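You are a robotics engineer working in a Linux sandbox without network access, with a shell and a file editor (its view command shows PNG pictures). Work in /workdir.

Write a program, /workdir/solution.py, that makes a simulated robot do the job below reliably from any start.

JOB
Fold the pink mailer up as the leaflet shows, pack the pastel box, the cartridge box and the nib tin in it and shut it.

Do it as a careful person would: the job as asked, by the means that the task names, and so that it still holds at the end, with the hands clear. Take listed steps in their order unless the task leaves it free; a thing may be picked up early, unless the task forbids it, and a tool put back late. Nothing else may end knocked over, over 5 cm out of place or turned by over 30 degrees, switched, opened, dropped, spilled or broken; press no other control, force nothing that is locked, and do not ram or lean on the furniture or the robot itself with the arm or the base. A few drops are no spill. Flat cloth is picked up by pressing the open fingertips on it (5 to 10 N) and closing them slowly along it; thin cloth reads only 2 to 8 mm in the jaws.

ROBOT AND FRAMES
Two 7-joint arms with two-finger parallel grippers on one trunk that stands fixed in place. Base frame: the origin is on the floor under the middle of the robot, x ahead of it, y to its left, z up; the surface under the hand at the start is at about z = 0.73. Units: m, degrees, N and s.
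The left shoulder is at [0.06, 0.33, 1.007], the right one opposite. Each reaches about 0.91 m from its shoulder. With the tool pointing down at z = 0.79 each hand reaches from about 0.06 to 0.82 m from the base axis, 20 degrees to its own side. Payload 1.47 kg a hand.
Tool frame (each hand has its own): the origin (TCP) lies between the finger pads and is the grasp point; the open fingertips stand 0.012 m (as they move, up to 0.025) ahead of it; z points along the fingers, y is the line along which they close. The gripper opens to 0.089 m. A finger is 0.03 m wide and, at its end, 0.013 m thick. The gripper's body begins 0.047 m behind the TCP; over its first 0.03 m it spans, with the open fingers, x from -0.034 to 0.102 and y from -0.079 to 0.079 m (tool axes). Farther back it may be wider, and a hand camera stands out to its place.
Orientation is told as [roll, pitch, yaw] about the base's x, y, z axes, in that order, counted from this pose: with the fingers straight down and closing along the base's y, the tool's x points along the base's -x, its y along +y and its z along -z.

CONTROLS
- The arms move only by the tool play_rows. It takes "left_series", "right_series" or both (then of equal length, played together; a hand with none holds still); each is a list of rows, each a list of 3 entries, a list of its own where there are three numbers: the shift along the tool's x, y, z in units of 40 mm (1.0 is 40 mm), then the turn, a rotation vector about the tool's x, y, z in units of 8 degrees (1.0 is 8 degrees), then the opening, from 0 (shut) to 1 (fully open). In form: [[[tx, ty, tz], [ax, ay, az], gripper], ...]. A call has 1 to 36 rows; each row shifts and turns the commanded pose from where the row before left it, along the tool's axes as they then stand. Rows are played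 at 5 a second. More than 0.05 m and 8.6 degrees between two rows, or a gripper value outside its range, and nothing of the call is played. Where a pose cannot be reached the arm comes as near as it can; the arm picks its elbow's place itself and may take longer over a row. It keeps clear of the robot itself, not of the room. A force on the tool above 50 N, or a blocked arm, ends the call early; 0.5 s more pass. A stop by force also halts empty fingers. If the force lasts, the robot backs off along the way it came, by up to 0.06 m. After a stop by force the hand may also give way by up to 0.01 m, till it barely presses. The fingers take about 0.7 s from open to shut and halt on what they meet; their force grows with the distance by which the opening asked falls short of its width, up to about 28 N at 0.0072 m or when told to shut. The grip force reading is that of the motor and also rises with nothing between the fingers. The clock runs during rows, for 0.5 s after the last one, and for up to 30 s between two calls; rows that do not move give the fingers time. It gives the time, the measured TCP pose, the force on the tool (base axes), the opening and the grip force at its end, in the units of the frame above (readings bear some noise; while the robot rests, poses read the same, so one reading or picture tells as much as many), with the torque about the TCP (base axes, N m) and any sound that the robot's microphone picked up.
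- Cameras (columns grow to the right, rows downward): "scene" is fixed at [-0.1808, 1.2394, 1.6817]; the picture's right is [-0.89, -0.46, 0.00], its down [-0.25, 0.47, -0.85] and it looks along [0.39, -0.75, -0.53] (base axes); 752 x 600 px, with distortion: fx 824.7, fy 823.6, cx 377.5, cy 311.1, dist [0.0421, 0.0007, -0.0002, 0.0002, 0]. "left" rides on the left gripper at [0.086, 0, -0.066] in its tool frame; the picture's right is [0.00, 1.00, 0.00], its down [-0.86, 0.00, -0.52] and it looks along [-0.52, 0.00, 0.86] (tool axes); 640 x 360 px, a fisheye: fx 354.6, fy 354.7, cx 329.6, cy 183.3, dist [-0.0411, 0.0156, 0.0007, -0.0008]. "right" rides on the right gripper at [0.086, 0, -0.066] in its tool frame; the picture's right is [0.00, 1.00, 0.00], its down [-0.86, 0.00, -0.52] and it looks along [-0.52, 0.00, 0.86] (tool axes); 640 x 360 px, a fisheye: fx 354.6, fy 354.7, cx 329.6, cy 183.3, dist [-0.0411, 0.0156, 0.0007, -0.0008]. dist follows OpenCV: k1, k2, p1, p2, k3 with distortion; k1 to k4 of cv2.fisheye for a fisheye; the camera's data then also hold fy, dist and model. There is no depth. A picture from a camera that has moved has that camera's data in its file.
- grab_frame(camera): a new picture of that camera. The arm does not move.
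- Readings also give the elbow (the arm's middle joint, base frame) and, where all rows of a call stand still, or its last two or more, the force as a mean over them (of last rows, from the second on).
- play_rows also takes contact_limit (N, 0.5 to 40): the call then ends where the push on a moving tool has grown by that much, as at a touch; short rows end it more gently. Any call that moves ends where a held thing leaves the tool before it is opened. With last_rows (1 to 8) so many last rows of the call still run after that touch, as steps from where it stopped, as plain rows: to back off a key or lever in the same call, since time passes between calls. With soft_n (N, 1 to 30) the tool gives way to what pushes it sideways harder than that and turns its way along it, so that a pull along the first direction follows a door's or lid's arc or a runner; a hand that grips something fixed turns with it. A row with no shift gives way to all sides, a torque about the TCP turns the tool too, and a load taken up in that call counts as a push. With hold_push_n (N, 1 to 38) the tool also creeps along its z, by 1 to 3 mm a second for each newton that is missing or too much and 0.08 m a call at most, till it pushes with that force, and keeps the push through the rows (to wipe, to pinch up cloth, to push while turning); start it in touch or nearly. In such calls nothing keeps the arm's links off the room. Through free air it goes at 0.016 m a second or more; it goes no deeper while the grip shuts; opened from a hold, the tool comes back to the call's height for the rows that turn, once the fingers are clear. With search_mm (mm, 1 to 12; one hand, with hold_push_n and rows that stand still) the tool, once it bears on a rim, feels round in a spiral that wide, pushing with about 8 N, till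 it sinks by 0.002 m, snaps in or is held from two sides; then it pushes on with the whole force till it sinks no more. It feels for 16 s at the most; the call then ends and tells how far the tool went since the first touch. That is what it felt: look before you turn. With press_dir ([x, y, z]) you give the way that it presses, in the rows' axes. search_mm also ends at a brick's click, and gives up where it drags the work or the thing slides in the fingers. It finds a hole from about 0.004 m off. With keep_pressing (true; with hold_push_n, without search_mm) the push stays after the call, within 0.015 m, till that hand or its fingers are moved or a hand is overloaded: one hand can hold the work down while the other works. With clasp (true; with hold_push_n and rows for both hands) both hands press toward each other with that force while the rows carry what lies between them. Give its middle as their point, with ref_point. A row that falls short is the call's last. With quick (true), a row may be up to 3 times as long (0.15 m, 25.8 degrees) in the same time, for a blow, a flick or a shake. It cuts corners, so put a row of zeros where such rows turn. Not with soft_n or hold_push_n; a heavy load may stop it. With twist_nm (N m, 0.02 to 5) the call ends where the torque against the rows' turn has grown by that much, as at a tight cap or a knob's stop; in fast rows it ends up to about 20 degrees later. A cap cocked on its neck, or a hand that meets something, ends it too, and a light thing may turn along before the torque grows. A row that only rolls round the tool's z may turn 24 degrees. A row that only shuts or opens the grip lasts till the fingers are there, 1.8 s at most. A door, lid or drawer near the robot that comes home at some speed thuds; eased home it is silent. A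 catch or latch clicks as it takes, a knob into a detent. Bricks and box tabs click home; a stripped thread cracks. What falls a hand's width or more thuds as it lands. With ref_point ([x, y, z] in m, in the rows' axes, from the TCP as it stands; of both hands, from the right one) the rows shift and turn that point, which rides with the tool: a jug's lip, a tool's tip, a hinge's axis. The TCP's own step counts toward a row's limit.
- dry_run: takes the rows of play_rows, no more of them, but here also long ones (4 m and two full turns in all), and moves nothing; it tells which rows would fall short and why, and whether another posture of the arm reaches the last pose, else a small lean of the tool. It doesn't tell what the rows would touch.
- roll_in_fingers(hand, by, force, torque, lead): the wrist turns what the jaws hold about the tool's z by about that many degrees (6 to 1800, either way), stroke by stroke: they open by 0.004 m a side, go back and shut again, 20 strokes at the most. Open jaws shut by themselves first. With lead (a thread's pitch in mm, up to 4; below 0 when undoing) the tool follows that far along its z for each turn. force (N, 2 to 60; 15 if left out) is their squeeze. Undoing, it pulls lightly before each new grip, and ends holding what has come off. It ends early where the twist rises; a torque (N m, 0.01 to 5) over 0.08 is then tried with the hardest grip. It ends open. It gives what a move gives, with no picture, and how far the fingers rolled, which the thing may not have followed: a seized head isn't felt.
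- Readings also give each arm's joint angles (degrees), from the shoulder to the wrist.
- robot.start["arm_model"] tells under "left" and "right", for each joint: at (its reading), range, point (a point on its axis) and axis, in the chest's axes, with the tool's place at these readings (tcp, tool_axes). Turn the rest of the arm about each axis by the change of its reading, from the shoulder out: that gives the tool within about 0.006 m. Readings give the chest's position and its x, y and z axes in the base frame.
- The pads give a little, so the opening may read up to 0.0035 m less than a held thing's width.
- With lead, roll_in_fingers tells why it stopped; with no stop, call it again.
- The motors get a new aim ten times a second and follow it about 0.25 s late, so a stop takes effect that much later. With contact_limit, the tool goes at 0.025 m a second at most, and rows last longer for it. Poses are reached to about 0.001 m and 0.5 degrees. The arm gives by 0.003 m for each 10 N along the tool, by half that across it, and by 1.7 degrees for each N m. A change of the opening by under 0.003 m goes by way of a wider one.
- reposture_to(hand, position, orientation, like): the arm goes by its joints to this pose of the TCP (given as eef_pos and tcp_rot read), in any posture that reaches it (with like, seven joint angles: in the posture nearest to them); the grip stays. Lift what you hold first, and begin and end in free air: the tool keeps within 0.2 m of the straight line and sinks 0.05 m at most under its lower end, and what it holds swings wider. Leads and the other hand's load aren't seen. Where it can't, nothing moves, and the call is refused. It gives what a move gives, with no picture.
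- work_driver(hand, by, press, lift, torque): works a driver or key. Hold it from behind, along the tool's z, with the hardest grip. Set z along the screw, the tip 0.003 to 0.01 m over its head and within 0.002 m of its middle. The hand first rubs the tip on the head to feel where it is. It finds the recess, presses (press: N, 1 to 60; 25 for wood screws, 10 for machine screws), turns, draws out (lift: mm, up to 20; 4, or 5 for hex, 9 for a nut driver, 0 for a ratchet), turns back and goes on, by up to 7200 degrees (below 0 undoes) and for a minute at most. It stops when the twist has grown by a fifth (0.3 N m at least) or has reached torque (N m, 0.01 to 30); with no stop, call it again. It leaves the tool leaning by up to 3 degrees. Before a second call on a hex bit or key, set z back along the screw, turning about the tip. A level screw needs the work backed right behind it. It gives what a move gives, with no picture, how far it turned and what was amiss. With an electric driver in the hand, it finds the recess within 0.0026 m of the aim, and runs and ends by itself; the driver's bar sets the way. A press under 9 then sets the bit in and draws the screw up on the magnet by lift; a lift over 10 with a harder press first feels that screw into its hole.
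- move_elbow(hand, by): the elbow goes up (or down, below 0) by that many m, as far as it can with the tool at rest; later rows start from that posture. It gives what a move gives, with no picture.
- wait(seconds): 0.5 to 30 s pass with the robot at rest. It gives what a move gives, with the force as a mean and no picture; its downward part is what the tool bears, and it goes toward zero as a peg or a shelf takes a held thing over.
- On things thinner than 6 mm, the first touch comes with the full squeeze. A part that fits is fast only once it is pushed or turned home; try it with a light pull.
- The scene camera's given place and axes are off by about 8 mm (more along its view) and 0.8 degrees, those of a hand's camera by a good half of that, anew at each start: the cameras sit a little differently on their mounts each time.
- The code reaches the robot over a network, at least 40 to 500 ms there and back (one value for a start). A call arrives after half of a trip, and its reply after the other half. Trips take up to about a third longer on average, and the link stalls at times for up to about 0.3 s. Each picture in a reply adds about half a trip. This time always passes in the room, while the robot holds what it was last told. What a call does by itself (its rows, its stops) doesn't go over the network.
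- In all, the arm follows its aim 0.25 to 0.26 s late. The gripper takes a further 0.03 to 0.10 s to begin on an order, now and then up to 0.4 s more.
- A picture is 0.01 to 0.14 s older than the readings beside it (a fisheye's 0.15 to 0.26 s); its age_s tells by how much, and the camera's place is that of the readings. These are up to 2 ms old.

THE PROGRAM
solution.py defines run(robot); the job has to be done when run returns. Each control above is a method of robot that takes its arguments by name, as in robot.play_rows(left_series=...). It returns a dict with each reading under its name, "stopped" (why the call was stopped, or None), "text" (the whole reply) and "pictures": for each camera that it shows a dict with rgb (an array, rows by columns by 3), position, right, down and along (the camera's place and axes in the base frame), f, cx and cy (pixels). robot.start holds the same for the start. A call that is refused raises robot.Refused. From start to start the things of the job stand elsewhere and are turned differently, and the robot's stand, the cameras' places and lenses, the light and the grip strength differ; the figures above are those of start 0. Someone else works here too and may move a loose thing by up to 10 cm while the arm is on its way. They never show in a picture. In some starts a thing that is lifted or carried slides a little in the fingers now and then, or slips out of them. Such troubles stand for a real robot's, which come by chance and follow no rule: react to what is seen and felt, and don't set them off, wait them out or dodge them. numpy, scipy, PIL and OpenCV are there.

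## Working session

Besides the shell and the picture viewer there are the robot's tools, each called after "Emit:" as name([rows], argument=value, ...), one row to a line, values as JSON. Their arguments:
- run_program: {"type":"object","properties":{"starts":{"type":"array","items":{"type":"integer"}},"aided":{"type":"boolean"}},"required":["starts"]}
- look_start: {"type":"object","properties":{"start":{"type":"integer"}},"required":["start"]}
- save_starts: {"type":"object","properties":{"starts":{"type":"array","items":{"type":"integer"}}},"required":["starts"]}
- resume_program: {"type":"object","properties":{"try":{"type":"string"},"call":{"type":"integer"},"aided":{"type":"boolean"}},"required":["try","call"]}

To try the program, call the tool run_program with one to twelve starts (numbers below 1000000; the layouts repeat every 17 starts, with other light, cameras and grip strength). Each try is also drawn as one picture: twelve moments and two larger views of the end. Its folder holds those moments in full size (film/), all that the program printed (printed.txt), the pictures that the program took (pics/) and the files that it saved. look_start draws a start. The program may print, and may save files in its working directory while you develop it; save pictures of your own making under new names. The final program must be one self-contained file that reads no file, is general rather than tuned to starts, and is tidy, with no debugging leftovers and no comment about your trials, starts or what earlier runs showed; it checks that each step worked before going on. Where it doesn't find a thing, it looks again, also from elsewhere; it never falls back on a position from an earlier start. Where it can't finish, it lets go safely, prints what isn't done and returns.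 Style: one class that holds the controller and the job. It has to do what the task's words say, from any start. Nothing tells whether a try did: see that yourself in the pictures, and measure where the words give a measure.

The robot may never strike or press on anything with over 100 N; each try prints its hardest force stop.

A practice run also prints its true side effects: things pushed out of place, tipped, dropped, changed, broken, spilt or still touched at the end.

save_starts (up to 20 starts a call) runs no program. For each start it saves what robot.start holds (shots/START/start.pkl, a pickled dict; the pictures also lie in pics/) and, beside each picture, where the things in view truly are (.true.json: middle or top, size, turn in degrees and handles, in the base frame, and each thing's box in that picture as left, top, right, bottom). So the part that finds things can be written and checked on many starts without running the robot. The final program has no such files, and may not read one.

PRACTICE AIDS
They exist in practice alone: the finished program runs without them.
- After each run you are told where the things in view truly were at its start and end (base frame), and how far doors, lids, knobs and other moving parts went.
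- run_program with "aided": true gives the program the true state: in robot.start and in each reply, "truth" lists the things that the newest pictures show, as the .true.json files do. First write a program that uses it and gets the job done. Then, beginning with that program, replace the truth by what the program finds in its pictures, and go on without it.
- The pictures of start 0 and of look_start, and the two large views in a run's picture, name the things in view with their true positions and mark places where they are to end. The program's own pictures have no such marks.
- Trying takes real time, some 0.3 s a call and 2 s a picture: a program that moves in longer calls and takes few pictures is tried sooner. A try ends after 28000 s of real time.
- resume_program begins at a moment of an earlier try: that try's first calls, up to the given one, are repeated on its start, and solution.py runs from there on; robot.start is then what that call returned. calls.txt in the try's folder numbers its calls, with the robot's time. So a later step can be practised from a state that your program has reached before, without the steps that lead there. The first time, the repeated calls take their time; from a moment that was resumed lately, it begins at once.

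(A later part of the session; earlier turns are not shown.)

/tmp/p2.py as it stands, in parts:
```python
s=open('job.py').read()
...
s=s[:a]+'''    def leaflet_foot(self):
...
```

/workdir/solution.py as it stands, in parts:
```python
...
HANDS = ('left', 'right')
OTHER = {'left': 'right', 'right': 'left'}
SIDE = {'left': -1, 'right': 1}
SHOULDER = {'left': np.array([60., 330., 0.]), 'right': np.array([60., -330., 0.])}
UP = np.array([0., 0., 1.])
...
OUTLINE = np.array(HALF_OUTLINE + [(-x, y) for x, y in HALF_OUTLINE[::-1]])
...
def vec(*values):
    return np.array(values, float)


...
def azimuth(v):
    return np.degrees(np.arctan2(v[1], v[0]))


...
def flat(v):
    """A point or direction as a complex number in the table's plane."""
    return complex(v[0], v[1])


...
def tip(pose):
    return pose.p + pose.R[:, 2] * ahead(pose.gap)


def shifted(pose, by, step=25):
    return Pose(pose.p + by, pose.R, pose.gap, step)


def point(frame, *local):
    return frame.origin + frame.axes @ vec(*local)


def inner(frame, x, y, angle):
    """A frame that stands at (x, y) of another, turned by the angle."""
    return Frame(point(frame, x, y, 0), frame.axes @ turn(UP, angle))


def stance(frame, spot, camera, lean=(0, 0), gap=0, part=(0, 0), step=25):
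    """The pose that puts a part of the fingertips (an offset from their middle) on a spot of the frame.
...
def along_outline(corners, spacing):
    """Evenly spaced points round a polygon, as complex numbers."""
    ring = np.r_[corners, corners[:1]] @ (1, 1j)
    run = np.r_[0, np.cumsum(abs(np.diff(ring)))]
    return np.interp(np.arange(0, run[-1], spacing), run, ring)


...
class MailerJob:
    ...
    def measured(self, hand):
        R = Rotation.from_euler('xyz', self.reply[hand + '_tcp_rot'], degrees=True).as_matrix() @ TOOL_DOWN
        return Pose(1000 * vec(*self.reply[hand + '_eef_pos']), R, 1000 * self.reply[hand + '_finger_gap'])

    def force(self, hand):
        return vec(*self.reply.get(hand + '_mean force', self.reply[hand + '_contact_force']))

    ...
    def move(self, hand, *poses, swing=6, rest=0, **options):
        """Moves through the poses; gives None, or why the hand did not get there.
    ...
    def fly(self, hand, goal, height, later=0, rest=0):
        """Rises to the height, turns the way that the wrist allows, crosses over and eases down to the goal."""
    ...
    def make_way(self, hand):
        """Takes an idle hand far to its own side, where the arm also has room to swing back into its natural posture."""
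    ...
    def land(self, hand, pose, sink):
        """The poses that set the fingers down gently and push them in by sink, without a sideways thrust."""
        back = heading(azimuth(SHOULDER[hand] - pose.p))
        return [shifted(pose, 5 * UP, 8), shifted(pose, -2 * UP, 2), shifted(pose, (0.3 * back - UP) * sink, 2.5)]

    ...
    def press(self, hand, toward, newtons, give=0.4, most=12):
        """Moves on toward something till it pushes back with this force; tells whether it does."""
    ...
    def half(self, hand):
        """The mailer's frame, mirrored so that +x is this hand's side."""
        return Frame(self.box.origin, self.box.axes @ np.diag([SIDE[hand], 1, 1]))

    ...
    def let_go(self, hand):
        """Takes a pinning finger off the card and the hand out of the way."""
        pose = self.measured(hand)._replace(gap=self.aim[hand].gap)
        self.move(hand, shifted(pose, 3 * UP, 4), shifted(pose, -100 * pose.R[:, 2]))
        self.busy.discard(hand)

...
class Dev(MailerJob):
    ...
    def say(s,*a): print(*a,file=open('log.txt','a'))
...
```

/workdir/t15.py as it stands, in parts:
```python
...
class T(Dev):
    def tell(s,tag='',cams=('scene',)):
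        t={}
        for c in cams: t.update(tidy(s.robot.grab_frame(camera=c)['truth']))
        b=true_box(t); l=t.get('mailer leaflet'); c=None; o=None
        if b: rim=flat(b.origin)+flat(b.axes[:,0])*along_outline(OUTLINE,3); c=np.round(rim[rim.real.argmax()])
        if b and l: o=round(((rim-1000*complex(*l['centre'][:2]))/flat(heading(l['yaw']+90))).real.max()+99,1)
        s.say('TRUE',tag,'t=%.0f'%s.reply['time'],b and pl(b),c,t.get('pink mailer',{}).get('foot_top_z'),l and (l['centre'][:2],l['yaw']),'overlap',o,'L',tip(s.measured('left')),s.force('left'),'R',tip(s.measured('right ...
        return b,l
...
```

View /workdir/shots/16/pics/000_scene.png

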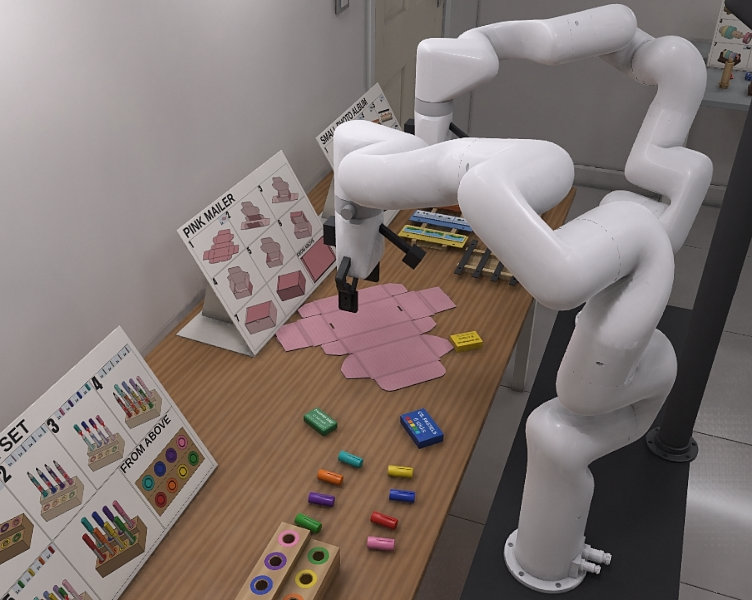

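```bash
cd /workdir && cat > t19.py <<'EOF'
from t15 import *
class V(T):
    def test(s):
        for h in HANDS: s.make_way(h)
        s.box,l=s.tell(); assert s.box
        rim=along_outline(OUTLINE,3); world=flat(s.box.origin)+flat(s.box.axes[:,0])*rim
        side='right' if rim[world.real.argmax()].real>0 else 'left'
        hand=OTHER[side]; other=side
        def hook(x,z,tilt,step=10): return stance(inner(s.half(side),105,122,-47),(x,0,z),90,(tilt,14),70,(35,15),step)
        s.fly(hand,hook(9,40,6),110)
        s.box=s.tell('above')[0] or s.box
        s.busy.add(hand)
        s.move(hand,hook(9,20,6),*s.land(hand,hook(9,0,6),1),rest=1)
        s.move(hand,hook(-5,-1,6,3),rest=1)
        s.move(hand,hook(-5,-3,3,3),rest=1)
        s.press(hand,-UP,30,most=14)
        b,l=s.tell('hooked'); s.box=b or s.box
        world=flat(s.box.origin)+flat(s.box.axes[:,0])*rim
        corner=world[world.real>world.real.max()-6].mean(); pin=flat(point(s.half(side),103,120,0))
        way=(corner-pin)/abs(corner-pin); foot=1000*l['centre'][0]-99
        face=pin+way*(foot+30-pin.real)/way.real; way=vec(way.real,way.imag,0)
        lean=np.interp(abs(face-flat(SHOULDER[other])),(720,820),(28,36))
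        pose=stance(s.table,(face.real,face.imag,40),0,(-lean,-24*SIDE[other]),part=(15,0))
        s.say('TRUE plan',pin,corner,face,lean)
        s.fly(other,shifted(pose,-50*way+25*UP),150)
        gone=-14
        s.move(other,shifted(pose,gone*way,10),rest=1)
        for k in range(40):
            push=-s.force(other)@way
            gone+=np.clip((min(32,8+1.2*k)-push)/2.5,-2,3)
            s.move(other,shifted(pose,gone*way,2),rest=4)
            if k%2: s.tell('%.0f'%gone)
            if k==12: s.robot.grab_frame(camera=hand); s.robot.grab_frame(camera=other)
            if (tip(s.measured(other))-tip(pose))@way>42: break
        s.robot.grab_frame(camera=hand); s.robot.grab_frame(camera=other)
        s.move(other,shifted(s.aim[other],-40*way+40*UP,10)); s.make_way(other); s.let_go(hand); s.make_way(hand); s.tell('end',('scene','right'))
EOF
cp solution.py sol_fallback.py
printf "import sys; sys.path.insert(0,'/workdir')\nfrom t19 import *\ndef run(robot): V(robot).test()\n" > solution.py
```

```text
(no output)
```

Emit:
run_program(starts=[16], aided=true)

```text
start 16: the program crashed; ended at 30 s after 14 calls; force stops 0; side effects: post box lid is still touched; post box right dust is still touched; picture: runs/144_start16/film.png
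truly, at the start (base frame, m): pink mailer middle [0.555, -0.184, 0.733], turned 45.0 degrees; pastel box middle [0.329, 0.118, 0.739], turned 135.0 degrees; pink mailer inside top [0.552, -0.181, 0.734], turned 45.0 degrees; cartridge box middle [0.324, -0.17, 0.738], turned 38.0 degrees; nib tin middle [0.509, 0.168, 0.738], turned 154.0 degrees; pink mailer left wall top middle [0.452, -0.288, 0.733], turned to -0.1 degrees (shut 90.0, open 0.0); pink mailer left inner wall middle [0.43, -0.31, 0.733], turned to 0.2 degrees (shut 90.0, open 0.0); pink mailer left outer wall middle [0.473, -0.266, 0.733], turned to -0.1 degrees (shut 90.0, open 0.0); pink mailer left front ear middle [0.534, -0.312, 0.735], turned to -0.1 degrees (shut 90.0, open 0.0); teal art marker cap middle [0.42, 0.239, 0.74], turned 82.0 degrees; pink mailer left back ear middle [0.427, -0.207, 0.732], turned to 0.4 degrees (shut 90.0, open 0.0); yellow art marker cap middle [0.328, 0.236, 0.74], turned 102.0 degrees; orange art marker cap middle [0.436, 0.291, 0.74], turned 89.0 degrees; pink mailer front wall middle [0.609, -0.237, 0.735], turned to -0.1 degrees (shut 90.0, open 0.0); pink mailer left lid wing middle [0.379, -0.146, 0.732], turned to 0.6 degrees (shut 90.0, open 0.0); album spacer middle [0.414, -0.495, 0.747], turned -90.0 degrees
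truly, at the end (base frame, m): pink mailer middle [0.565, -0.216, 0.733], turned 49.0 degrees; pastel box middle [0.329, 0.118, 0.739], turned 135.0 degrees; pink mailer inside top [0.562, -0.213, 0.734], turned 49.0 degrees; cartridge box middle [0.315, -0.177, 0.738], turned 34.0 degrees; nib tin middle [0.509, 0.168, 0.738], turned 154.0 degrees; pink mailer right lid wing middle [0.515, -0.043, 0.732], turned to 0.2 degrees (shut 90.0, open 0.0); pink mailer right back ear middle [0.579, -0.087, 0.732], turned to 0.5 degrees (shut 90.0, open 0.0); pink mailer lid middle [0.451, -0.116, 0.731], turned to 0.1 degrees (shut 90.0, open 0.0); pink mailer back wall middle [0.507, -0.165, 0.732], turned to 1.0 degrees (shut 90.0, open 0.0); pink mailer tuck flap middle [0.398, -0.069, 0.732], turned to 0.6 degrees (shut 90.0, open 0.0); pink mailer right outer wall middle [0.642, -0.129, 0.733], turned to -0.1 degrees (shut 90.0, open 0.0); pink mailer right wall top middle [0.662, -0.106, 0.733], turned to 0.4 degrees (shut 90.0, open 0.0); pink mailer right inner wall middle [0.682, -0.083, 0.733], turned to 0.7 degrees (shut 90.0, open 0.0); pink mailer left lid wing middle [0.387, -0.188, 0.732], turned to 0.6 degrees (shut 90.0, open 0.0); pink mailer left back ear middle [0.438, -0.246, 0.732], turned to 0.4 degrees (shut 90.0, open 0.0); pink mailer right front ear middle [0.691, -0.186, 0.734], turned to -1.0 degrees (shut 90.0, open 0.0)
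truly, parts that move: pink mailer left wall top turns from 90 (shut) to 0 (open) degrees: -0.1 at the start, -0.1 to -0.1 on the way, -0.1 at the end; pink mailer left inner wall turns from 90 (shut) to 0 (open) degrees: 0.2 at the start, 0.2 to 0.2 on the way, 0.2 at the end; pink mailer left outer wall turns from 90 (shut) to 0 (open) degrees: -0.1 at the start, -0.1 to -0.1 on the way, -0.1 at the end; pink mailer left front ear turns from 90 (shut) to 0 (open) degrees: -0.1 at the start, -0.1 to -0.1 on the way, -0.1 at the end; pink mailer left back ear turns from 90 (shut) to 0 (open) degrees: 0.4 at the start, 0.4 to 0.4 on the way, 0.4 at the end; pink mailer front wall turns from 90 (shut) to 0 (open) degrees: -0.1 at the start, -0.1 to -0.1 on the way, -0.1 at the end; pink mailer left lid wing turns from 90 (shut) to 0 (open) degrees: 0.6 at the start, 0.4 to 0.6 on the way, 0.6 at the end; pink mailer right lid wing turns from 90 (shut) to 0 (open) degrees: 0.5 at the start, 0.2 to 0.7 on the way, 0.2 at the end
Traceback (most recent call last):
  File "solution.py", line 3, in run
    def run(robot): V(robot).test()
                    ~~~~~~~~~~~~~^^
  File "/workdir/t19.py", line 20, in test
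    way=(corner-pin)/abs(corner-pin); foot=1000*l['centre'][0]-99
                                                ~^^^^^^^^^^
TypeError: 'NoneType' object is not subscriptable
```

```bash
cd /workdir; grep "^TRUE\|^!" runs/144_start16/log.txt | cut -c1-260; ls runs/144_start16/pics | grep -v json | tr '\n' ' '
```

```text
TRUE  t=8 [ 560. -198.   47.] (730-79j) [0.73, 0.735] None overlap None L [ 398.5  428.8 1010. ] [-0.2 -0.3 -0.2] R [ 398.5 -430.2 1010.7] [-0.3 -0.1  0.1]
TRUE above t=14 [ 562.2 -203.7   47.3] (731-84j) [0.73, 0.735] None overlap None L [515.8 -52.2 777.8] [-0.8 -0.5  0.6] R [ 398.8 -429.9 1010.8] [0.5 0.3 0.7]
TRUE hooked t=29 [ 564.9 -215.7   48.6] (731-92j) [0.73, 0.735] None overlap None L [508.6 -59.1 734.4] [-1.2  5.5 25.4] R [ 398.3 -429.8 1011. ] [-0.2 -0.3  0.2]
000_left.png 000_right.png 000_scene.png 004_scene.png 006_scene.png 017_scene.png 
```

```bash
cd /workdir && python - <<'EOF'
s=open('t19.py').read()
s=s.replace("foot=1000*l['centre'][0]-99","foot=714 if side=='right' else 754")
s=s.replace("if k%2: s.tell('%.0f'%gone)","if k%3==0: s.tell('%.0f'%gone,('scene',other))")
open('t19.py','w').write(s)
EOF
```

```text
(no output)
```

Emit:
run_program(starts=[16], aided=true)

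```text
start 16: the program ran to its end; ended at 159 s after 96 calls; force stops 0; side effects: none; picture: runs/145_start16/film.png
truly, at the start (base frame, m): pink mailer middle [0.555, -0.184, 0.733], turned 45.0 degrees; pastel box middle [0.329, 0.118, 0.739], turned 135.0 degrees; pink mailer inside top [0.552, -0.181, 0.734], turned 45.0 degrees; cartridge box middle [0.324, -0.17, 0.738], turned 38.0 degrees; nib tin middle [0.509, 0.168, 0.738], turned 154.0 degrees; pink mailer left wall top middle [0.452, -0.288, 0.733], turned to -0.1 degrees (shut 90.0, open 0.0); pink mailer left inner wall middle [0.43, -0.31, 0.733], turned to 0.2 degrees (shut 90.0, open 0.0); pink mailer left outer wall middle [0.473, -0.266, 0.733], turned to -0.1 degrees (shut 90.0, open 0.0); pink mailer left front ear middle [0.534, -0.312, 0.735], turned to -0.1 degrees (shut 90.0, open 0.0); teal art marker cap middle [0.42, 0.239, 0.74], turned 82.0 degrees; pink mailer left back ear middle [0.427, -0.207, 0.732], turned to 0.4 degrees (shut 90.0, open 0.0); yellow art marker cap middle [0.328, 0.236, 0.74], turned 102.0 degrees; orange art marker cap middle [0.436, 0.291, 0.74], turned 89.0 degrees; pink mailer front wall middle [0.609, -0.237, 0.735], turned to -0.1 degrees (shut 90.0, open 0.0); pink mailer left lid wing middle [0.379, -0.146, 0.732], turned to 0.6 degrees (shut 90.0, open 0.0); album spacer middle [0.414, -0.495, 0.747], turned -90.0 degrees
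truly, at the end (base frame, m): pink mailer middle [0.612, -0.244, 0.733], turned 54.0 degrees; pastel box middle [0.329, 0.118, 0.739], turned 135.0 degrees; pink mailer inside top [0.608, -0.241, 0.734], turned 54.0 degrees; cartridge box middle [0.315, -0.177, 0.738], turned 33.0 degrees; nib tin middle [0.509, 0.168, 0.738], turned 154.0 degrees; album spacer middle [0.414, -0.495, 0.747], turned -90.0 degrees; album spacer middle [0.37, -0.495, 0.747], turned -90.0 degrees; green art marker cap middle [0.429, 0.396, 0.74], turned 80.0 degrees; marker stand middle [0.4, 0.54, 0.761], turned -90.0 degrees; album spacer middle [0.326, -0.495, 0.747], turned -90.0 degrees; spacer rest middle [0.348, -0.495, 0.738], turned 0.0 degrees; purple art marker cap middle [0.43, 0.342, 0.74], turned 98.0 degrees; pink art marker cap middle [0.306, 0.392, 0.74], turned 103.0 degrees; album spacer middle [0.282, -0.495, 0.747], turned -90.0 degrees; red art marker cap middle [0.317, 0.347, 0.74], turned 87.0 degrees; pink mailer left inner wall middle [0.507, -0.386, 0.732], turned to 0.2 degrees (shut 90.0, open 0.0)
truly, parts that move: pink mailer left wall top turns from 90 (shut) to 0 (open) degrees: -0.1 at the start, -0.1 to -0.1 on the way, -0.1 at the end; pink mailer left inner wall turns from 90 (shut) to 0 (open) degrees: 0.2 at the start, 0.2 to 0.2 on the way, 0.2 at the end; pink mailer left outer wall turns from 90 (shut) to 0 (open) degrees: -0.1 at the start, -0.1 to 0 on the way, 0 at the end; pink mailer left front ear turns from 90 (shut) to 0 (open) degrees: -0.1 at the start, -0.1 to -0.1 on the way, -0.1 at the end; pink mailer left back ear turns from 90 (shut) to 0 (open) degrees: 0.4 at the start, 0.4 to 0.5 on the way, 0.5 at the end; pink mailer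 front wall turns from 90 (shut) to 0 (open) degrees: -0.1 at the start, -1.4 to -0.1 on the way, -0.6 at the end; pink mailer left lid wing turns from 90 (shut) to 0 (open) degrees: 0.6 at the start, 0.4 to 0.8 on the way, 0.6 at the end; pink mailer right lid wing turns from 90 (shut) to 0 (open) degrees: 0.5 at the start, -0.2 to 0.5 on the way, 0.4 at the end
```

```bash
cd /workdir; grep "^TRUE\|^!" runs/145_start16/log.txt | cut -c1-260; ls runs/145_start16/pics | grep -v json | tr '\n' ' '
```

```text
TRUE  t=8 [ 560. -198.   47.] (730-79j) [0.73, 0.736] None overlap None L [ 398.5  429.3 1010.4] [0.  0.1 0.4] R [ 398.7 -430.2 1010.6] [-0.2 -0.1  0.1]
TRUE above t=14 [ 562.2 -203.7   47.3] (731-84j) [0.73, 0.735] None overlap None L [516.  -51.9 777.8] [-0.7 -0.5  0.8] R [ 398.9 -429.8 1010.9] [ 0.3 -0.1  0.4]
TRUE hooked t=30 [ 568.8 -217.3   49.8] (732-91j) [0.73, 0.735] None overlap None L [509.1 -59.3 734.3] [-1.4  5.  24.5] R [ 398.4 -429.7 1011.1] [-0.2 -0.  -0.3]
TRUE plan (543.6771034468386-61.148241391095866j) (729.5249211711749-90.90368049409962j) (744-93.22123435013224j) 28.305864786920502
TRUE -11 t=40 [ 569.3 -218.9   49.5] (733-93j) [0.73, 0.735] ([0.813, -0.185], -91.0) overlap 17.9 L [509.4 -59.9 734.5] [-0.6  4.1 24.5] R [719.  -90.8 763.3] [ 0.2  0.2 -0.2]
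TRUE -2 t=47 [ 572.2 -219.3   50.1] (735-92j) [0.73, 0.735] ([0.815, -0.181], -90.0) overlap 19.0 L [510.4 -60.3 734.4] [ 0.1  2.9 24.1] R [725.1 -89.4 763.2] [-6.3 -0.2  2.3]
TRUE 5 t=55 [ 576.2 -220.6   50.3] (739-92j) [0.73, 0.735] ([0.819, -0.18], -91.0) overlap 17.1 L [512.3 -60.8 734.8] [ 2.8  1.1 22.5] R [730.  -88.  763.4] [-9.8  2.4  3.3]
TRUE 14 t=62 [ 582.1 -221.9   50.9] (743-92j) [0.73, 0.735] ([0.824, -0.18], -92.0) overlap 15.2 L [514.6 -61.5 735.1] [ 5.5 -0.4 20.8] R [736.5 -88.  763.9] [-13.6   2.4   4.1]
TRUE 22 t=70 [ 589.3 -222.5   51.6] (749-90j) [0.73, 0.735] ([0.831, -0.18], -92.0) overlap 13.6 L [517.8 -61.6 735.5] [11.3 -2.5 18.3] R [743.9 -88.5 764.2] [-15.4   2.6   5.9]
TRUE 31 t=79 [ 598.1 -222.2   53.1] (754-86j) [0.73, 0.735] ([0.838, -0.18], -92.0) overlap 11.7 L [521.3 -60.5 735.5] [15.9 -3.5 15.9] R [751.1 -88.3 764.5] [-17.5   2.5   7. ]
TRUE 40 t=87 [ 610.9 -225.2   54.5] (763-85j) [0.73, 0.736] ([0.85, -0.18], -91.0) overlap 10.8 L [517.9 -60.7 736.5] [10.1 -0.2 19.8] R [761.7 -90.5 765.1] [-17.2   3.7   7.4]
TRUE 49 t=94 [ 615.4 -227.1   55.2] (766-85j) [0.73, 0.735] ([0.854, -0.181], -90.0) overlap 11.2 L [515.8 -61.9 736.3] [ 7.8 -1.  20.6] R [765.1 -93.8 764.9] [-31.1  -2.   13. ]
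TRUE 49 t=101 [ 615.9 -226.9   55.6] (766-84j) [0.73, 0.735] ([0.854, -0.181], -90.0) overlap 10.7 L [514.6 -61.4 736.2] [ 5.5  0.4 21.6] R [765.2 -93.7 764.9] [-31.4  -1.6  13. ]
TRUE 50 t=108 [ 616.4 -227.5   56.1] (765-84j) [0.73, 0.735] ([0.854, -0.181], -90.0) overlap 10.2 L [513.9 -61.4 735.7] [ 4.8  0.4 21.8] R [765.2 -93.6 765. ] [-33.5  -2.5  13.9]
TRUE 49 t=115 [ 616.4 -229.8   56.1] (765-86j) [0.73, 0.735] ([0.854, -0.181], -90.0) overlap 10.2 L [512.  -60.8 735.2] [ 3.2  1.  22. ] R [765.2 -93.6 765. ] [-30.9  -1.9  13.2]
TRUE 50 t=122 [ 616.4 -232.9   56. ] (765-89j) [0.73, 0.736] ([0.854, -0.181], -90.0) overlap 10.3 L [509.1 -60.3 730.9] [ 2.   1.2 18.1] R [765.2 -93.5 765. ] [-31.2  -1.9  12.9]
!  77 right  stopped in row 3 (left hand): the held thing left the tool; the commanded pose is now the measured one
TRUE 47 t=135 [ 615.7 -235.4   55.4] (766-93j) [0.73, 0.735] ([0.854, -0.181], -90.0) overlap 11.1 L [503.6 -59.9 722.3] [-0.3 -0.1  8.2] R [765.3 -94.1 765.2] [-32.3  -3.5  14.3]
TRUE 48 t=142 [ 615.6 -236.    55.3] (766-94j) [0.73, 0.735] ([0.854, -0.181], -90.0) overlap 11.2 L [503.6 -59.7 721.8] [ 0.4 -0.1  7.7] R [765.4 -94.  765.3] [-34.9  -4.2  15.8]
TRUE end t=158 [ 612. -244.   54.] (766-106j) [0.73, 0.735] None overlap None L [ 399.7  431.4 1009. ] [-0.5  0.9 -0. ] R [ 404.  -430.3 1007. ] [-0.  -0.1  0.1]
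000_left.png 000_right.png 000_scene.png 004_scene.png 006_scene.png 017_scene.png 022_scene.png 023_right.png 028_scene.png 029_right.png 034_scene.png 035_right.png 040_scene.png 041_right.png 046_scene.png 047_right.png 048_left.png 049_right.png 054_scene.png 055_right.png 060_scene.png 061_right.png 066_scene.png 067_right.png 072_scene.png 073_right.png 078_scene.png 079_right.png 084_scene.png 085_right.png 090_scene.png 091_right.png 098_scene.png 099_right.png 103_scene.png 104_right.png 105_left.png 106_right.png 112_scene.png 113_right.png 
```

```bash
cd /workdir && grep "^  .* l t=" runs/145_start16/log.txt | cut -c1-200 | head -30; cat mont.py | head -20
```

```text
  1 l t=4 fly:402<make_way:413 tip=[398.4 429.6 280.2] err=[-1.6 -0.4  0.2] F=[-0.1  0.3  0.1] gap=88.7 q=[-17, -24, 0, 132, 0, 73, 73] el=1296 oF=[-0.1  0.3  0.1]
  4 l t=14 fly:402 tip=[ 76.9 131.8  47.8] err=[-0.3  0.7  0.5] F=[-0.8  0.2  0.8] gap=70.0 q=[8, 38, 31, 101, -6, 42, 127] el=1208 oF=[ 0.1 -0.3  0.4]
  6 l t=17  tip=[ 77.7 130.9   7.9] err=[ 0.5 -0.4  1.6] F=[0.2 0.4 2.5] gap=70.0 q=[11, 43, 29, 100, -7, 38, 128] el=1186 oF=[ 0.6 -0.4  0. ]
  7 l t=19  tip=[ 69.4 139.4   7.9] err=[ 1.7 -1.9  1.5] F=[ 2.1 -1.6  3.9] gap=70.3 q=[10, 42, 30, 103, -8, 36, 129] el=1195 oF=[ 0.3 -0.  -0.2]
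  8 l t=21  tip=[ 68.5 140.1   5.5] err=[ 1.1 -1.1  3. ] F=[ 1.  -0.3  6.1] gap=70.3 q=[11, 41, 29, 106, -9, 31, 131] el=1196 oF=[-0.1  0.5  0.2]
  9 l t=23 press:461 tip=[ 68.8 139.    5. ] err=[ 1.3 -2.3  5.3] F=[1.9 0.7 9.1] gap=71.2 q=[12, 41, 28, 106, -10, 31, 131] el=1200 oF=[-0.   0.   0.3]
  10 l t=24 press:461 tip=[ 69.5 138.5   4.9] err=[ 2.  -2.8  8.1] F=[ 1.9  0.4 12. ] gap=71.4 q=[11, 41, 28, 106, -10, 32, 131] el=1200 oF=[-0.1  0.4  0.1]
  11 l t=26 press:461 tip=[ 70.  137.9   4.6] err=[ 2.5 -3.5 10.5] F=[ 1.5  2.1 17. ] gap=72.4 q=[12, 41, 28, 105, -10, 32, 131] el=1197 oF=[-0.1  0.3 -0.2]
  12 l t=28 press:461 tip=[ 70.3 137.2   4.5] err=[ 2.7 -4.3 12.9] F=[ 2.8  4.1 20.7] gap=74.2 q=[12, 41, 28, 105, -9, 32, 131] el=1196 oF=[ 0.2 -0.  -0.2]
  13 l t=30 press:461 tip=[ 70.2 137.    4.3] err=[ 2.6 -4.3 15.1] F=[ 2.7  4.4 24.5] gap=73.0 q=[12, 41, 28, 105, -9, 32, 131] el=1197 oF=[-0.2  0.2 -0.3]
  78 l t=128  tip=[ 78.4 151.1  -5.6] err=[-1.4 -1.1  4.8] F=[-1.7  2.2 12.9] gap=74.3 q=[12, 42, 28, 106, -10, 30, 131] el=1193 oF=[-3.6  3.1  2.6]
  93 l t=154 let_go:1012 tip=[ 97.9 163.2  83.7] err=[-1.9  0.1 -3.4] F=[0.  0.3 0.2] gap=70.1 q=[6, 30, 32, 108, -3, 40, 126] el=1238 oF=[-0.5 -0.2  0.8]
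  94 l t=158 fly:402<make_way:413 tip=[386.1 548.1 279. ] err=[ 0.9  1.1 -1.1] F=[ 0.4  0.9 -0. ] gap=88.9 q=[-16, -24, -1, 131, 0, 73, 74] el=1298 oF=[-0.  -0.   0.1]
import sys,glob,cv2,numpy as np
def mont(fs,out='/workdir/v/b.png',cols=2,scale=1.0):
    ims=[cv2.imread(f) for f in fs]
    h=max(i.shape[0] for i in ims); w=max(i.shape[1] for i in ims)
    o=[]
    for f,i in zip(fs,ims):
        c=np.zeros((h,w,3),np.uint8); c[:i.shape[0],:i.shape[1]]=i
        cv2.putText(c,f.split('/')[-1][:-4],(4,16),0,0.55,(0,255,255),1,cv2.LINE_AA); o.append(c)
    while len(o)%cols: o.append(np.zeros((h,w,3),np.uint8))
    m=np.vstack([np.hstack(o[i:i+cols]) for i in range(0,len(o),cols)])
    if scale!=1: m=cv2.resize(m,None,fx=scale,fy=scale,interpolation=cv2.INTER_AREA if scale<1 else cv2.INTER_CUBIC)
    cv2.imwrite(out,m)
if __name__=='__main__':
    run=glob.glob('/workdir/runs/%03d_*'%int(sys.argv[1]))[0]
    pat=sys.argv[2] if len(sys.argv)>2 else '*'
    fs=sorted(sum([glob.glob(run+'/pics/'+p+'.png') for p in pat.split(',')],[]))
    fs=[f for f in fs if '/000_' not in f or pat!='*']
    mont(fs,cols=int(sys.argv[3]) if len(sys.argv)>3 else 2,scale=float(sys.argv[4]) if len(sys.argv)>4 else 1)
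```

View /workdir/runs/145_start16/pics/048_left.png

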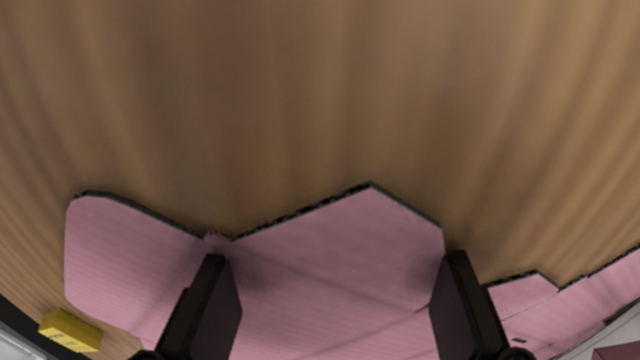

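View /workdir/runs/145_start16/pics/105_left.png

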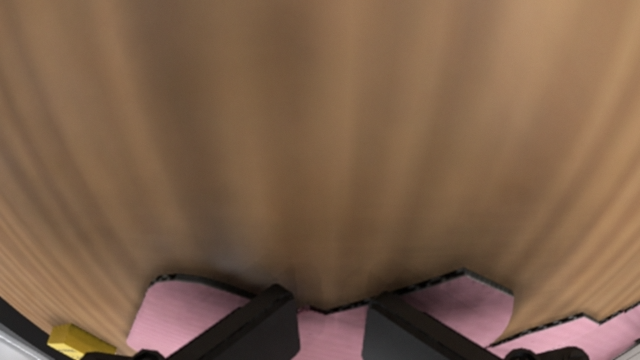

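```bash
cd /workdir && grep "^TRUE\|^!" runs/140_start16/log.txt | cut -c1-220 | awk 'NR%1==0' | head -70
```

```text
TRUE foot [714.  -91.3   0. ] 20.0
TRUE  t=72 [ 568.9 -220.1   48.3] (736-97j) [0.73, 0.735] ([0.813, -0.188], -90.0) overlap 21.6 L [ 463.9 -102.6  738.4] [-2.2  4.6 35.6] R [719.4 -90.  763.5] [0. 0. 0.]
TRUE  t=87 [ 572.1 -220.8   48.8] (738-97j) [0.73, 0.735] ([0.816, -0.184], -90.0) overlap 20.8 L [ 465.2 -103.1  738.5] [-1.7  3.4 37.8] R [726.8 -88.9 763.6] [-6.4  0.5  2.5]
TRUE  t=100 [ 576.1 -221.8   49.2] (741-97j) [0.73, 0.735] ([0.82, -0.181], -91.0) overlap 18.5 L [ 466.8 -104.2  738.8] [ 0.6  0.6 35.4] R [732.3 -87.5 764.3] [-7.7  0.9  4. ]
TRUE  t=115 [ 580.8 -223.1   49.8] (744-96j) [0.73, 0.735] ([0.824, -0.177], -92.0) overlap 16.6 L [ 468.8 -104.7  738.7] [ 2.8 -0.7 35.2] R [738.2 -85.8 764. ] [-10.    1.7   4. ]
TRUE  t=130 [ 584.8 -224.5   50.1] (748-97j) [0.73, 0.735] ([0.828, -0.174], -93.0) overlap 14.8 L [ 469.7 -104.9  738.6] [ 3.  -0.1 37.9] R [744.  -86.1 764.9] [-9.5  1.2  4.5]
TRUE  t=144 [ 588.8 -226.1   50.2] (751-98j) [0.73, 0.735] ([0.833, -0.173], -94.0) overlap 12.4 L [ 470.8 -105.1  738.8] [ 4.4 -0.4 37. ] R [749.4 -86.4 765.2] [-10.2   1.9   5.1]
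TRUE  t=157 [ 592.5 -229.3   50.1] (755-102j) [0.73, 0.735] ([0.837, -0.174], -95.0) overlap 11.4 L [ 471.1 -104.8  738.8] [ 5.1 -0.8 36.6] R [755.  -86.7 765.3] [-11.9   0.6   6. ]
TRUE  t=170 [ 596.  -232.    50.1] (759-104j) [0.73, 0.735] ([0.841, -0.173], -94.0) overlap 12.2 L [ 471.  -104.7  738.8] [ 4.8 -0.4 36.8] R [757.5 -87.4 765.2] [-13.8  -1.5   7.1]
TRUE  t=183 [ 600.6 -233.1   50.8] (762-104j) [0.73, 0.735] ([0.845, -0.172], -93.0) overlap 12.5 L [ 471.1 -104.8  738.8] [ 5.  -0.9 36.4] R [759.4 -88.1 765.2] [-15.3  -1.8   7.5]
TRUE  t=196 [ 606.1 -233.3   51.7] (765-101j) [0.73, 0.735] ([0.848, -0.173], -91.0) overlap 15.0 L [ 471.3 -105.1  738.8] [ 5.5 -0.9 36.1] R [761.9 -89.3 765.4] [-13.3  -1.9   6.9]
TRUE  t=212 [ 599.4 -233.2   52. ] (758-100j) [0.73, 0.735] ([0.841, -0.17], -91.0) overlap 14.8 L [ 461.6 -103.9  738.8] [12.  -0.6 35.7] R [731.6 -90.2 762.6] [ 0.1  0.1 -0.2]
TRUE  t=226 [ 578.  -233.7   52.2] (736-100j) [0.73, 0.735] ([0.819, -0.166], -90.0) overlap 16.1 L [ 426.9 -102.4  739. ] [19.1  1.4 36.6] R [729.4 -89.2 763. ] [-6.2 -0.7  2. ]
TRUE  t=240 [ 579.2 -234.2   52.4] (737-100j) [0.73, 0.735] ([0.821, -0.164], -92.0) overlap 12.7 L [ 417.6 -102.4  739. ] [15.9  2.2 39.6] R [733.3 -85.7 763.2] [-11.4   0.6   4.6]
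TRUE  t=253 [ 582.6 -237.    52.5] (740-103j) [0.73, 0.735] ([0.825, -0.165], -93.0) overlap 10.9 L [ 416.  -102.1  738.8] [13.9  3.2 41.2] R [739.1 -85.1 763.8] [-12.7   0.2   4.9]
TRUE  t=268 [ 588.1 -241.    52.7] (745-106j) [0.731, 0.736] ([0.83, -0.166], -94.0) overlap 10.0 L [ 413.1 -101.5  738.8] [12.4  3.9 39.6] R [745.6 -86.8 764.6] [-11.7   0.2   5.8]
!  119 left let_go:1009 stopped in row 10 (left hand): the held thing left the tool; the commanded pose is now the measured one
TRUE end t=292 [ 601. -263.   53.] (757-127j) [0.73, 0.735] None overlap None L [ 400.   430.  1009.8] [-0.8  0.8 -0.3] R [ 400.  -430.2 1010.4] [-0.3 -0.4 -0.3]
```

```bash
cd /workdir && cat > t20.py <<'EOF'
from t15 import *
class V(T):
    def test(s):
        for h in HANDS: s.make_way(h)
        s.box,l=s.tell(); assert s.box
        hand='right'; side='left'
        def finger(x,y,z,step=10): return stance(s.half(side),(145+x,50+y,z),180,(0,12),0,(0,-7.2),step)
        s.fly(hand,finger(12,12,40),110)
        s.box=s.tell('above')[0] or s.box
        s.move(hand,finger(12,12,20),*s.land(hand,finger(12,12,1),1),rest=1)
        s.move(hand,finger(-3,-3,-2,3),rest=1)
        s.press(hand,-UP,14,most=14)
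        s.tell('in')
        for k in range(45):
            F=s.force(hand)
            more=vec(np.clip((28+F[0])/3,-2,6),np.clip(F[1]/4,-3,3),np.clip((F[2]-14)/4,-1.5,1.5))
            s.move(hand,shifted(s.aim[hand],more,3),rest=2)
            if k%3==0:
                b,l=s.tell('%d'%k,('scene',hand))
                if b and azimuth(b.axes[:,0])>85: break
        s.robot.grab_frame(camera=hand)
        s.move(hand,shifted(s.aim[hand],vec(-25,0,3),5),shifted(s.aim[hand],vec(-30,0,40),10)); s.make_way(hand); s.tell('end',('scene','right'))
EOF
printf "import sys; sys.path.insert(0,'/workdir')\nfrom t20 import *\ndef run(robot): V(robot).test()\n" > solution.py
```

```text
(no output)
```

Emit:
run_program(starts=[16], aided=true)

```text
start 16: the program ran to its end; ended at 129 s after 88 calls; force stops 0; side effects: none; picture: runs/146_start16/film.png
truly, at the start (base frame, m): pink mailer middle [0.555, -0.184, 0.733], turned 45.0 degrees; pastel box middle [0.329, 0.118, 0.739], turned 135.0 degrees; pink mailer inside top [0.552, -0.181, 0.734], turned 45.0 degrees; cartridge box middle [0.324, -0.17, 0.738], turned 38.0 degrees; nib tin middle [0.509, 0.168, 0.738], turned 154.0 degrees; pink mailer left wall top middle [0.452, -0.288, 0.733], turned to -0.1 degrees (shut 90.0, open 0.0); pink mailer left inner wall middle [0.43, -0.31, 0.733], turned to 0.2 degrees (shut 90.0, open 0.0); pink mailer left outer wall middle [0.473, -0.266, 0.733], turned to -0.1 degrees (shut 90.0, open 0.0); pink mailer left front ear middle [0.534, -0.312, 0.735], turned to -0.1 degrees (shut 90.0, open 0.0); teal art marker cap middle [0.42, 0.239, 0.74], turned 82.0 degrees; pink mailer left back ear middle [0.427, -0.207, 0.732], turned to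 0.4 degrees (shut 90.0, open 0.0); yellow art marker cap middle [0.328, 0.236, 0.74], turned 102.0 degrees; orange art marker cap middle [0.436, 0.291, 0.74], turned 89.0 degrees; pink mailer front wall middle [0.609, -0.237, 0.735], turned to -0.1 degrees (shut 90.0, open 0.0); pink mailer left lid wing middle [0.379, -0.146, 0.732], turned to 0.6 degrees (shut 90.0, open 0.0); album spacer middle [0.414, -0.495, 0.747], turned -90.0 degrees
truly, at the end (base frame, m): pink mailer middle [0.626, -0.18, 0.732], turned 76.0 degrees; pastel box middle [0.329, 0.118, 0.739], turned 135.0 degrees; pink mailer inside top [0.623, -0.179, 0.733], turned 76.0 degrees; cartridge box middle [0.315, -0.177, 0.738], turned 34.0 degrees; nib tin middle [0.509, 0.168, 0.738], turned 154.0 degrees; album spacer middle [0.414, -0.495, 0.747], turned -90.0 degrees; album spacer middle [0.37, -0.495, 0.747], turned -90.0 degrees; green art marker cap middle [0.429, 0.396, 0.74], turned 80.0 degrees; marker stand middle [0.4, 0.54, 0.761], turned -90.0 degrees; album spacer middle [0.326, -0.495, 0.747], turned -90.0 degrees; purple art marker cap middle [0.43, 0.342, 0.74], turned 98.0 degrees; spacer rest middle [0.348, -0.495, 0.738], turned 0.0 degrees; pink art marker cap middle [0.306, 0.392, 0.74], turned 103.0 degrees; album spacer middle [0.282, -0.495, 0.747], turned -90.0 degrees; red art marker cap middle [0.317, 0.347, 0.74], turned 87.0 degrees; orange art marker cap middle [0.436, 0.291, 0.74], turned 89.0 degrees
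truly, parts that move: pink mailer left wall top turns from 90 (shut) to 0 (open) degrees: -0.1 at the start, -0.1 to 2.5 on the way, 1.2 at the end; pink mailer left inner wall turns from 90 (shut) to 0 (open) degrees: 0.2 at the start, 0.1 to 0.7 on the way, 0.2 at the end; pink mailer left outer wall turns from 90 (shut) to 0 (open) degrees: -0.1 at the start, -1 to 1.6 on the way, 0 at the end; pink mailer left front ear turns from 90 (shut) to 0 (open) degrees: -0.1 at the start, -0.1 to 1.5 on the way, 0 at the end; pink mailer left back ear turns from 90 (shut) to 0 (open) degrees: 0.4 at the start, -1.8 to 1.6 on the way, 1 at the end; pink mailer front wall turns from 90 (shut) to 0 (open) degrees: -0.1 at the start, -7.9 to 0.5 on the way, 0.1 at the end; pink mailer left lid wing turns from 90 (shut) to 0 (open) degrees: 0.6 at the start, 0.4 to 1.7 on the way, 1 at the end; pink mailer back wall turns from 90 (shut) to 0 (open) degrees: 0.9 at the start, -0.1 to 1.4 on the way, -0 at the end
```

```bash
cd /workdir; grep "^TRUE\|^!" runs/146_start16/log.txt | cut -c1-260; ls runs/146_start16/pics | grep -v json | tr '\n' ' '
```

```text
TRUE  t=8 [ 560. -198.   47.] (730-79j) [0.73, 0.735] None overlap None L [ 398.3  429.1 1010.5] [0.  0.1 0.4] R [ 398.9 -429.5 1011.1] [-0.3 -0.1  0.1]
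TRUE above t=13 [ 562.  -203.1   47.2] (731-84j) [0.73, 0.735] None overlap None L [ 398.5  429.2 1010.3] [ 0.5 -0.2 -0.8] R [ 401.2 -265.   768.5] [-0.4  0.5  0.3]
TRUE in t=19 [ 567.8 -206.5   47.3] (737-87j) [0.73, 0.735] None overlap None L [ 398.3  429.2 1010.4] [0.2 0.7 0.2] R [ 422.6 -269.7  731.4] [-8.3  0.2 12.8]
TRUE 0 t=22 [ 574.6 -206.2   47.6] (743-86j) [0.73, 0.735] None overlap None L [ 398.2  429.3 1010.4] [-0.1 -0.1  0.4] R [ 429.4 -270.2  731.4] [-8.4  0.1 13.7]
TRUE 3 t=29 [ 589.1 -204.6   47. ] (759-86j) [0.73, 0.735] None overlap None L [ 398.3  429.3 1010.4] [-0.2 -0.2 -0.1] R [ 446.9 -270.2  731.3] [-7.9  0.4 12.6]
TRUE 6 t=36 [ 606.3 -203.1   47.4] (775-83j) [0.73, 0.735] None overlap None L [ 398.2  429.3 1010.5] [-0.  -0.1  0.1] R [ 464.8 -270.1  731.2] [-11.   -0.8  16.1]
TRUE 9 t=42 [ 611.2 -195.8   49.6] (775-70j) [0.73, 0.741] None overlap None L [ 398.1  429.3 1010.5] [-0.1  0.4  0. ] R [ 475.9 -271.3  731.3] [-16.2  -0.2  15. ]
TRUE 12 t=48 [ 612.8 -188.2   52.3] (771-54j) [0.73, 0.735] None overlap None L [ 398.3  429.3 1010.4] [-0.2 -0.2  0.1] R [ 493.5 -270.8  732.9] [-4.9  0.7 10.3]
TRUE 15 t=55 [ 613.3 -187.2   53.1] (769-51j) [0.73, 0.735] None overlap None L [ 398.3  429.3 1010.4] [-0. -0.  0.] R [ 510.3 -270.1  733.6] [-6.4  1.1 11.7]
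TRUE 18 t=62 [ 613.4 -185.9   53.5] (768-49j) [0.73, 0.734] None overlap None L [ 398.4  429.3 1010.4] [-0.1  0.2 -0. ] R [ 529.5 -270.6  734.1] [-5.  -0.5 14.2]
TRUE 21 t=68 [ 612.6 -181.    53.4] (768-44j) [0.73, 0.734] None overlap None L [ 398.3  429.3 1010.4] [-0.1 -0.1  0. ] R [ 547.7 -272.3  733.5] [-4.3 -1.4 13.2]
TRUE 24 t=75 [ 615.4 -177.8   55.2] (766-36j) [0.73, 0.735] None overlap None L [ 398.2  429.3 1010.5] [-0.2 -0.  -0.3] R [ 562.6 -272.   732.8] [-7.7 -0.5 14. ]
TRUE 27 t=82 [ 617.2 -175.3   57.2] (763-29j) [0.73, 0.734] None overlap None L [ 398.2  429.3 1010.4] [ 0.3  0.  -0.1] R [ 581.6 -272.   733.7] [-7.2  0.9 13.5]
TRUE 30 t=88 [ 619.2 -173.3   58.9] (761-22j) [0.73, 0.733] None overlap None L [ 398.1  429.3 1010.5] [ 0.2  0.1 -0.2] R [ 599.9 -272.1  734. ] [-9.  -0.5 15.7]
TRUE 33 t=95 [ 620.5 -172.8   59.9] (761-130j) [0.73, 0.733] None overlap None L [ 398.2  429.3 1010.4] [ 0.1 -0.2  0.2] R [ 617.8 -271.8  734. ] [-7.   0.1 13.4]
TRUE 36 t=102 [ 624.5 -173.5   65.1] (760-119j) [0.73, 0.733] None overlap None L [ 398.2  429.3 1010.5] [-0.1  0.1  0.2] R [ 635.9 -272.2  734. ] [-6.6  0.3 14. ]
TRUE 39 t=109 [ 628.3 -174.6   68.9] (760-111j) [0.73, 0.733] None overlap None L [ 398.2  429.3 1010.4] [-0.1  0.   0.3] R [ 653.6 -271.9  733.9] [-6.1  0.8 13.8]
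TRUE 42 t=116 [ 634.  -177.6   73.7] (760-103j) [0.73, 0.733] None overlap None L [ 398.2  429.3 1010.4] [-0.1 -0.1 -0.1] R [ 672.8 -272.2  733.7] [-5.7 -0.1 12.4]
TRUE end t=128 [ 626. -180.   76.] (749-101j) [0.73, 0.733] None overlap None L [ 398.6  429.1 1010.3] [-0.1  0.1  0.1] R [ 399.5 -428.9 1010.2] [-0.2 -0.4 -0. ]
000_left.png 000_right.png 000_scene.png 004_scene.png 006_scene.png 010_scene.png 012_scene.png 013_right.png 018_scene.png 019_right.png 024_scene.png 025_right.png 030_scene.png 031_right.png 036_scene.png 037_right.png 042_scene.png 043_right.png 048_scene.png 049_right.png 054_scene.png 055_right.png 060_scene.png 061_right.png 066_scene.png 067_right.png 072_scene.png 073_right.png 078_scene.png 079_right.png 084_scene.png 085_right.png 090_scene.png 091_right.png 096_scene.png 097_right.png 100_right.png 104_scene.png 105_right.png 
```

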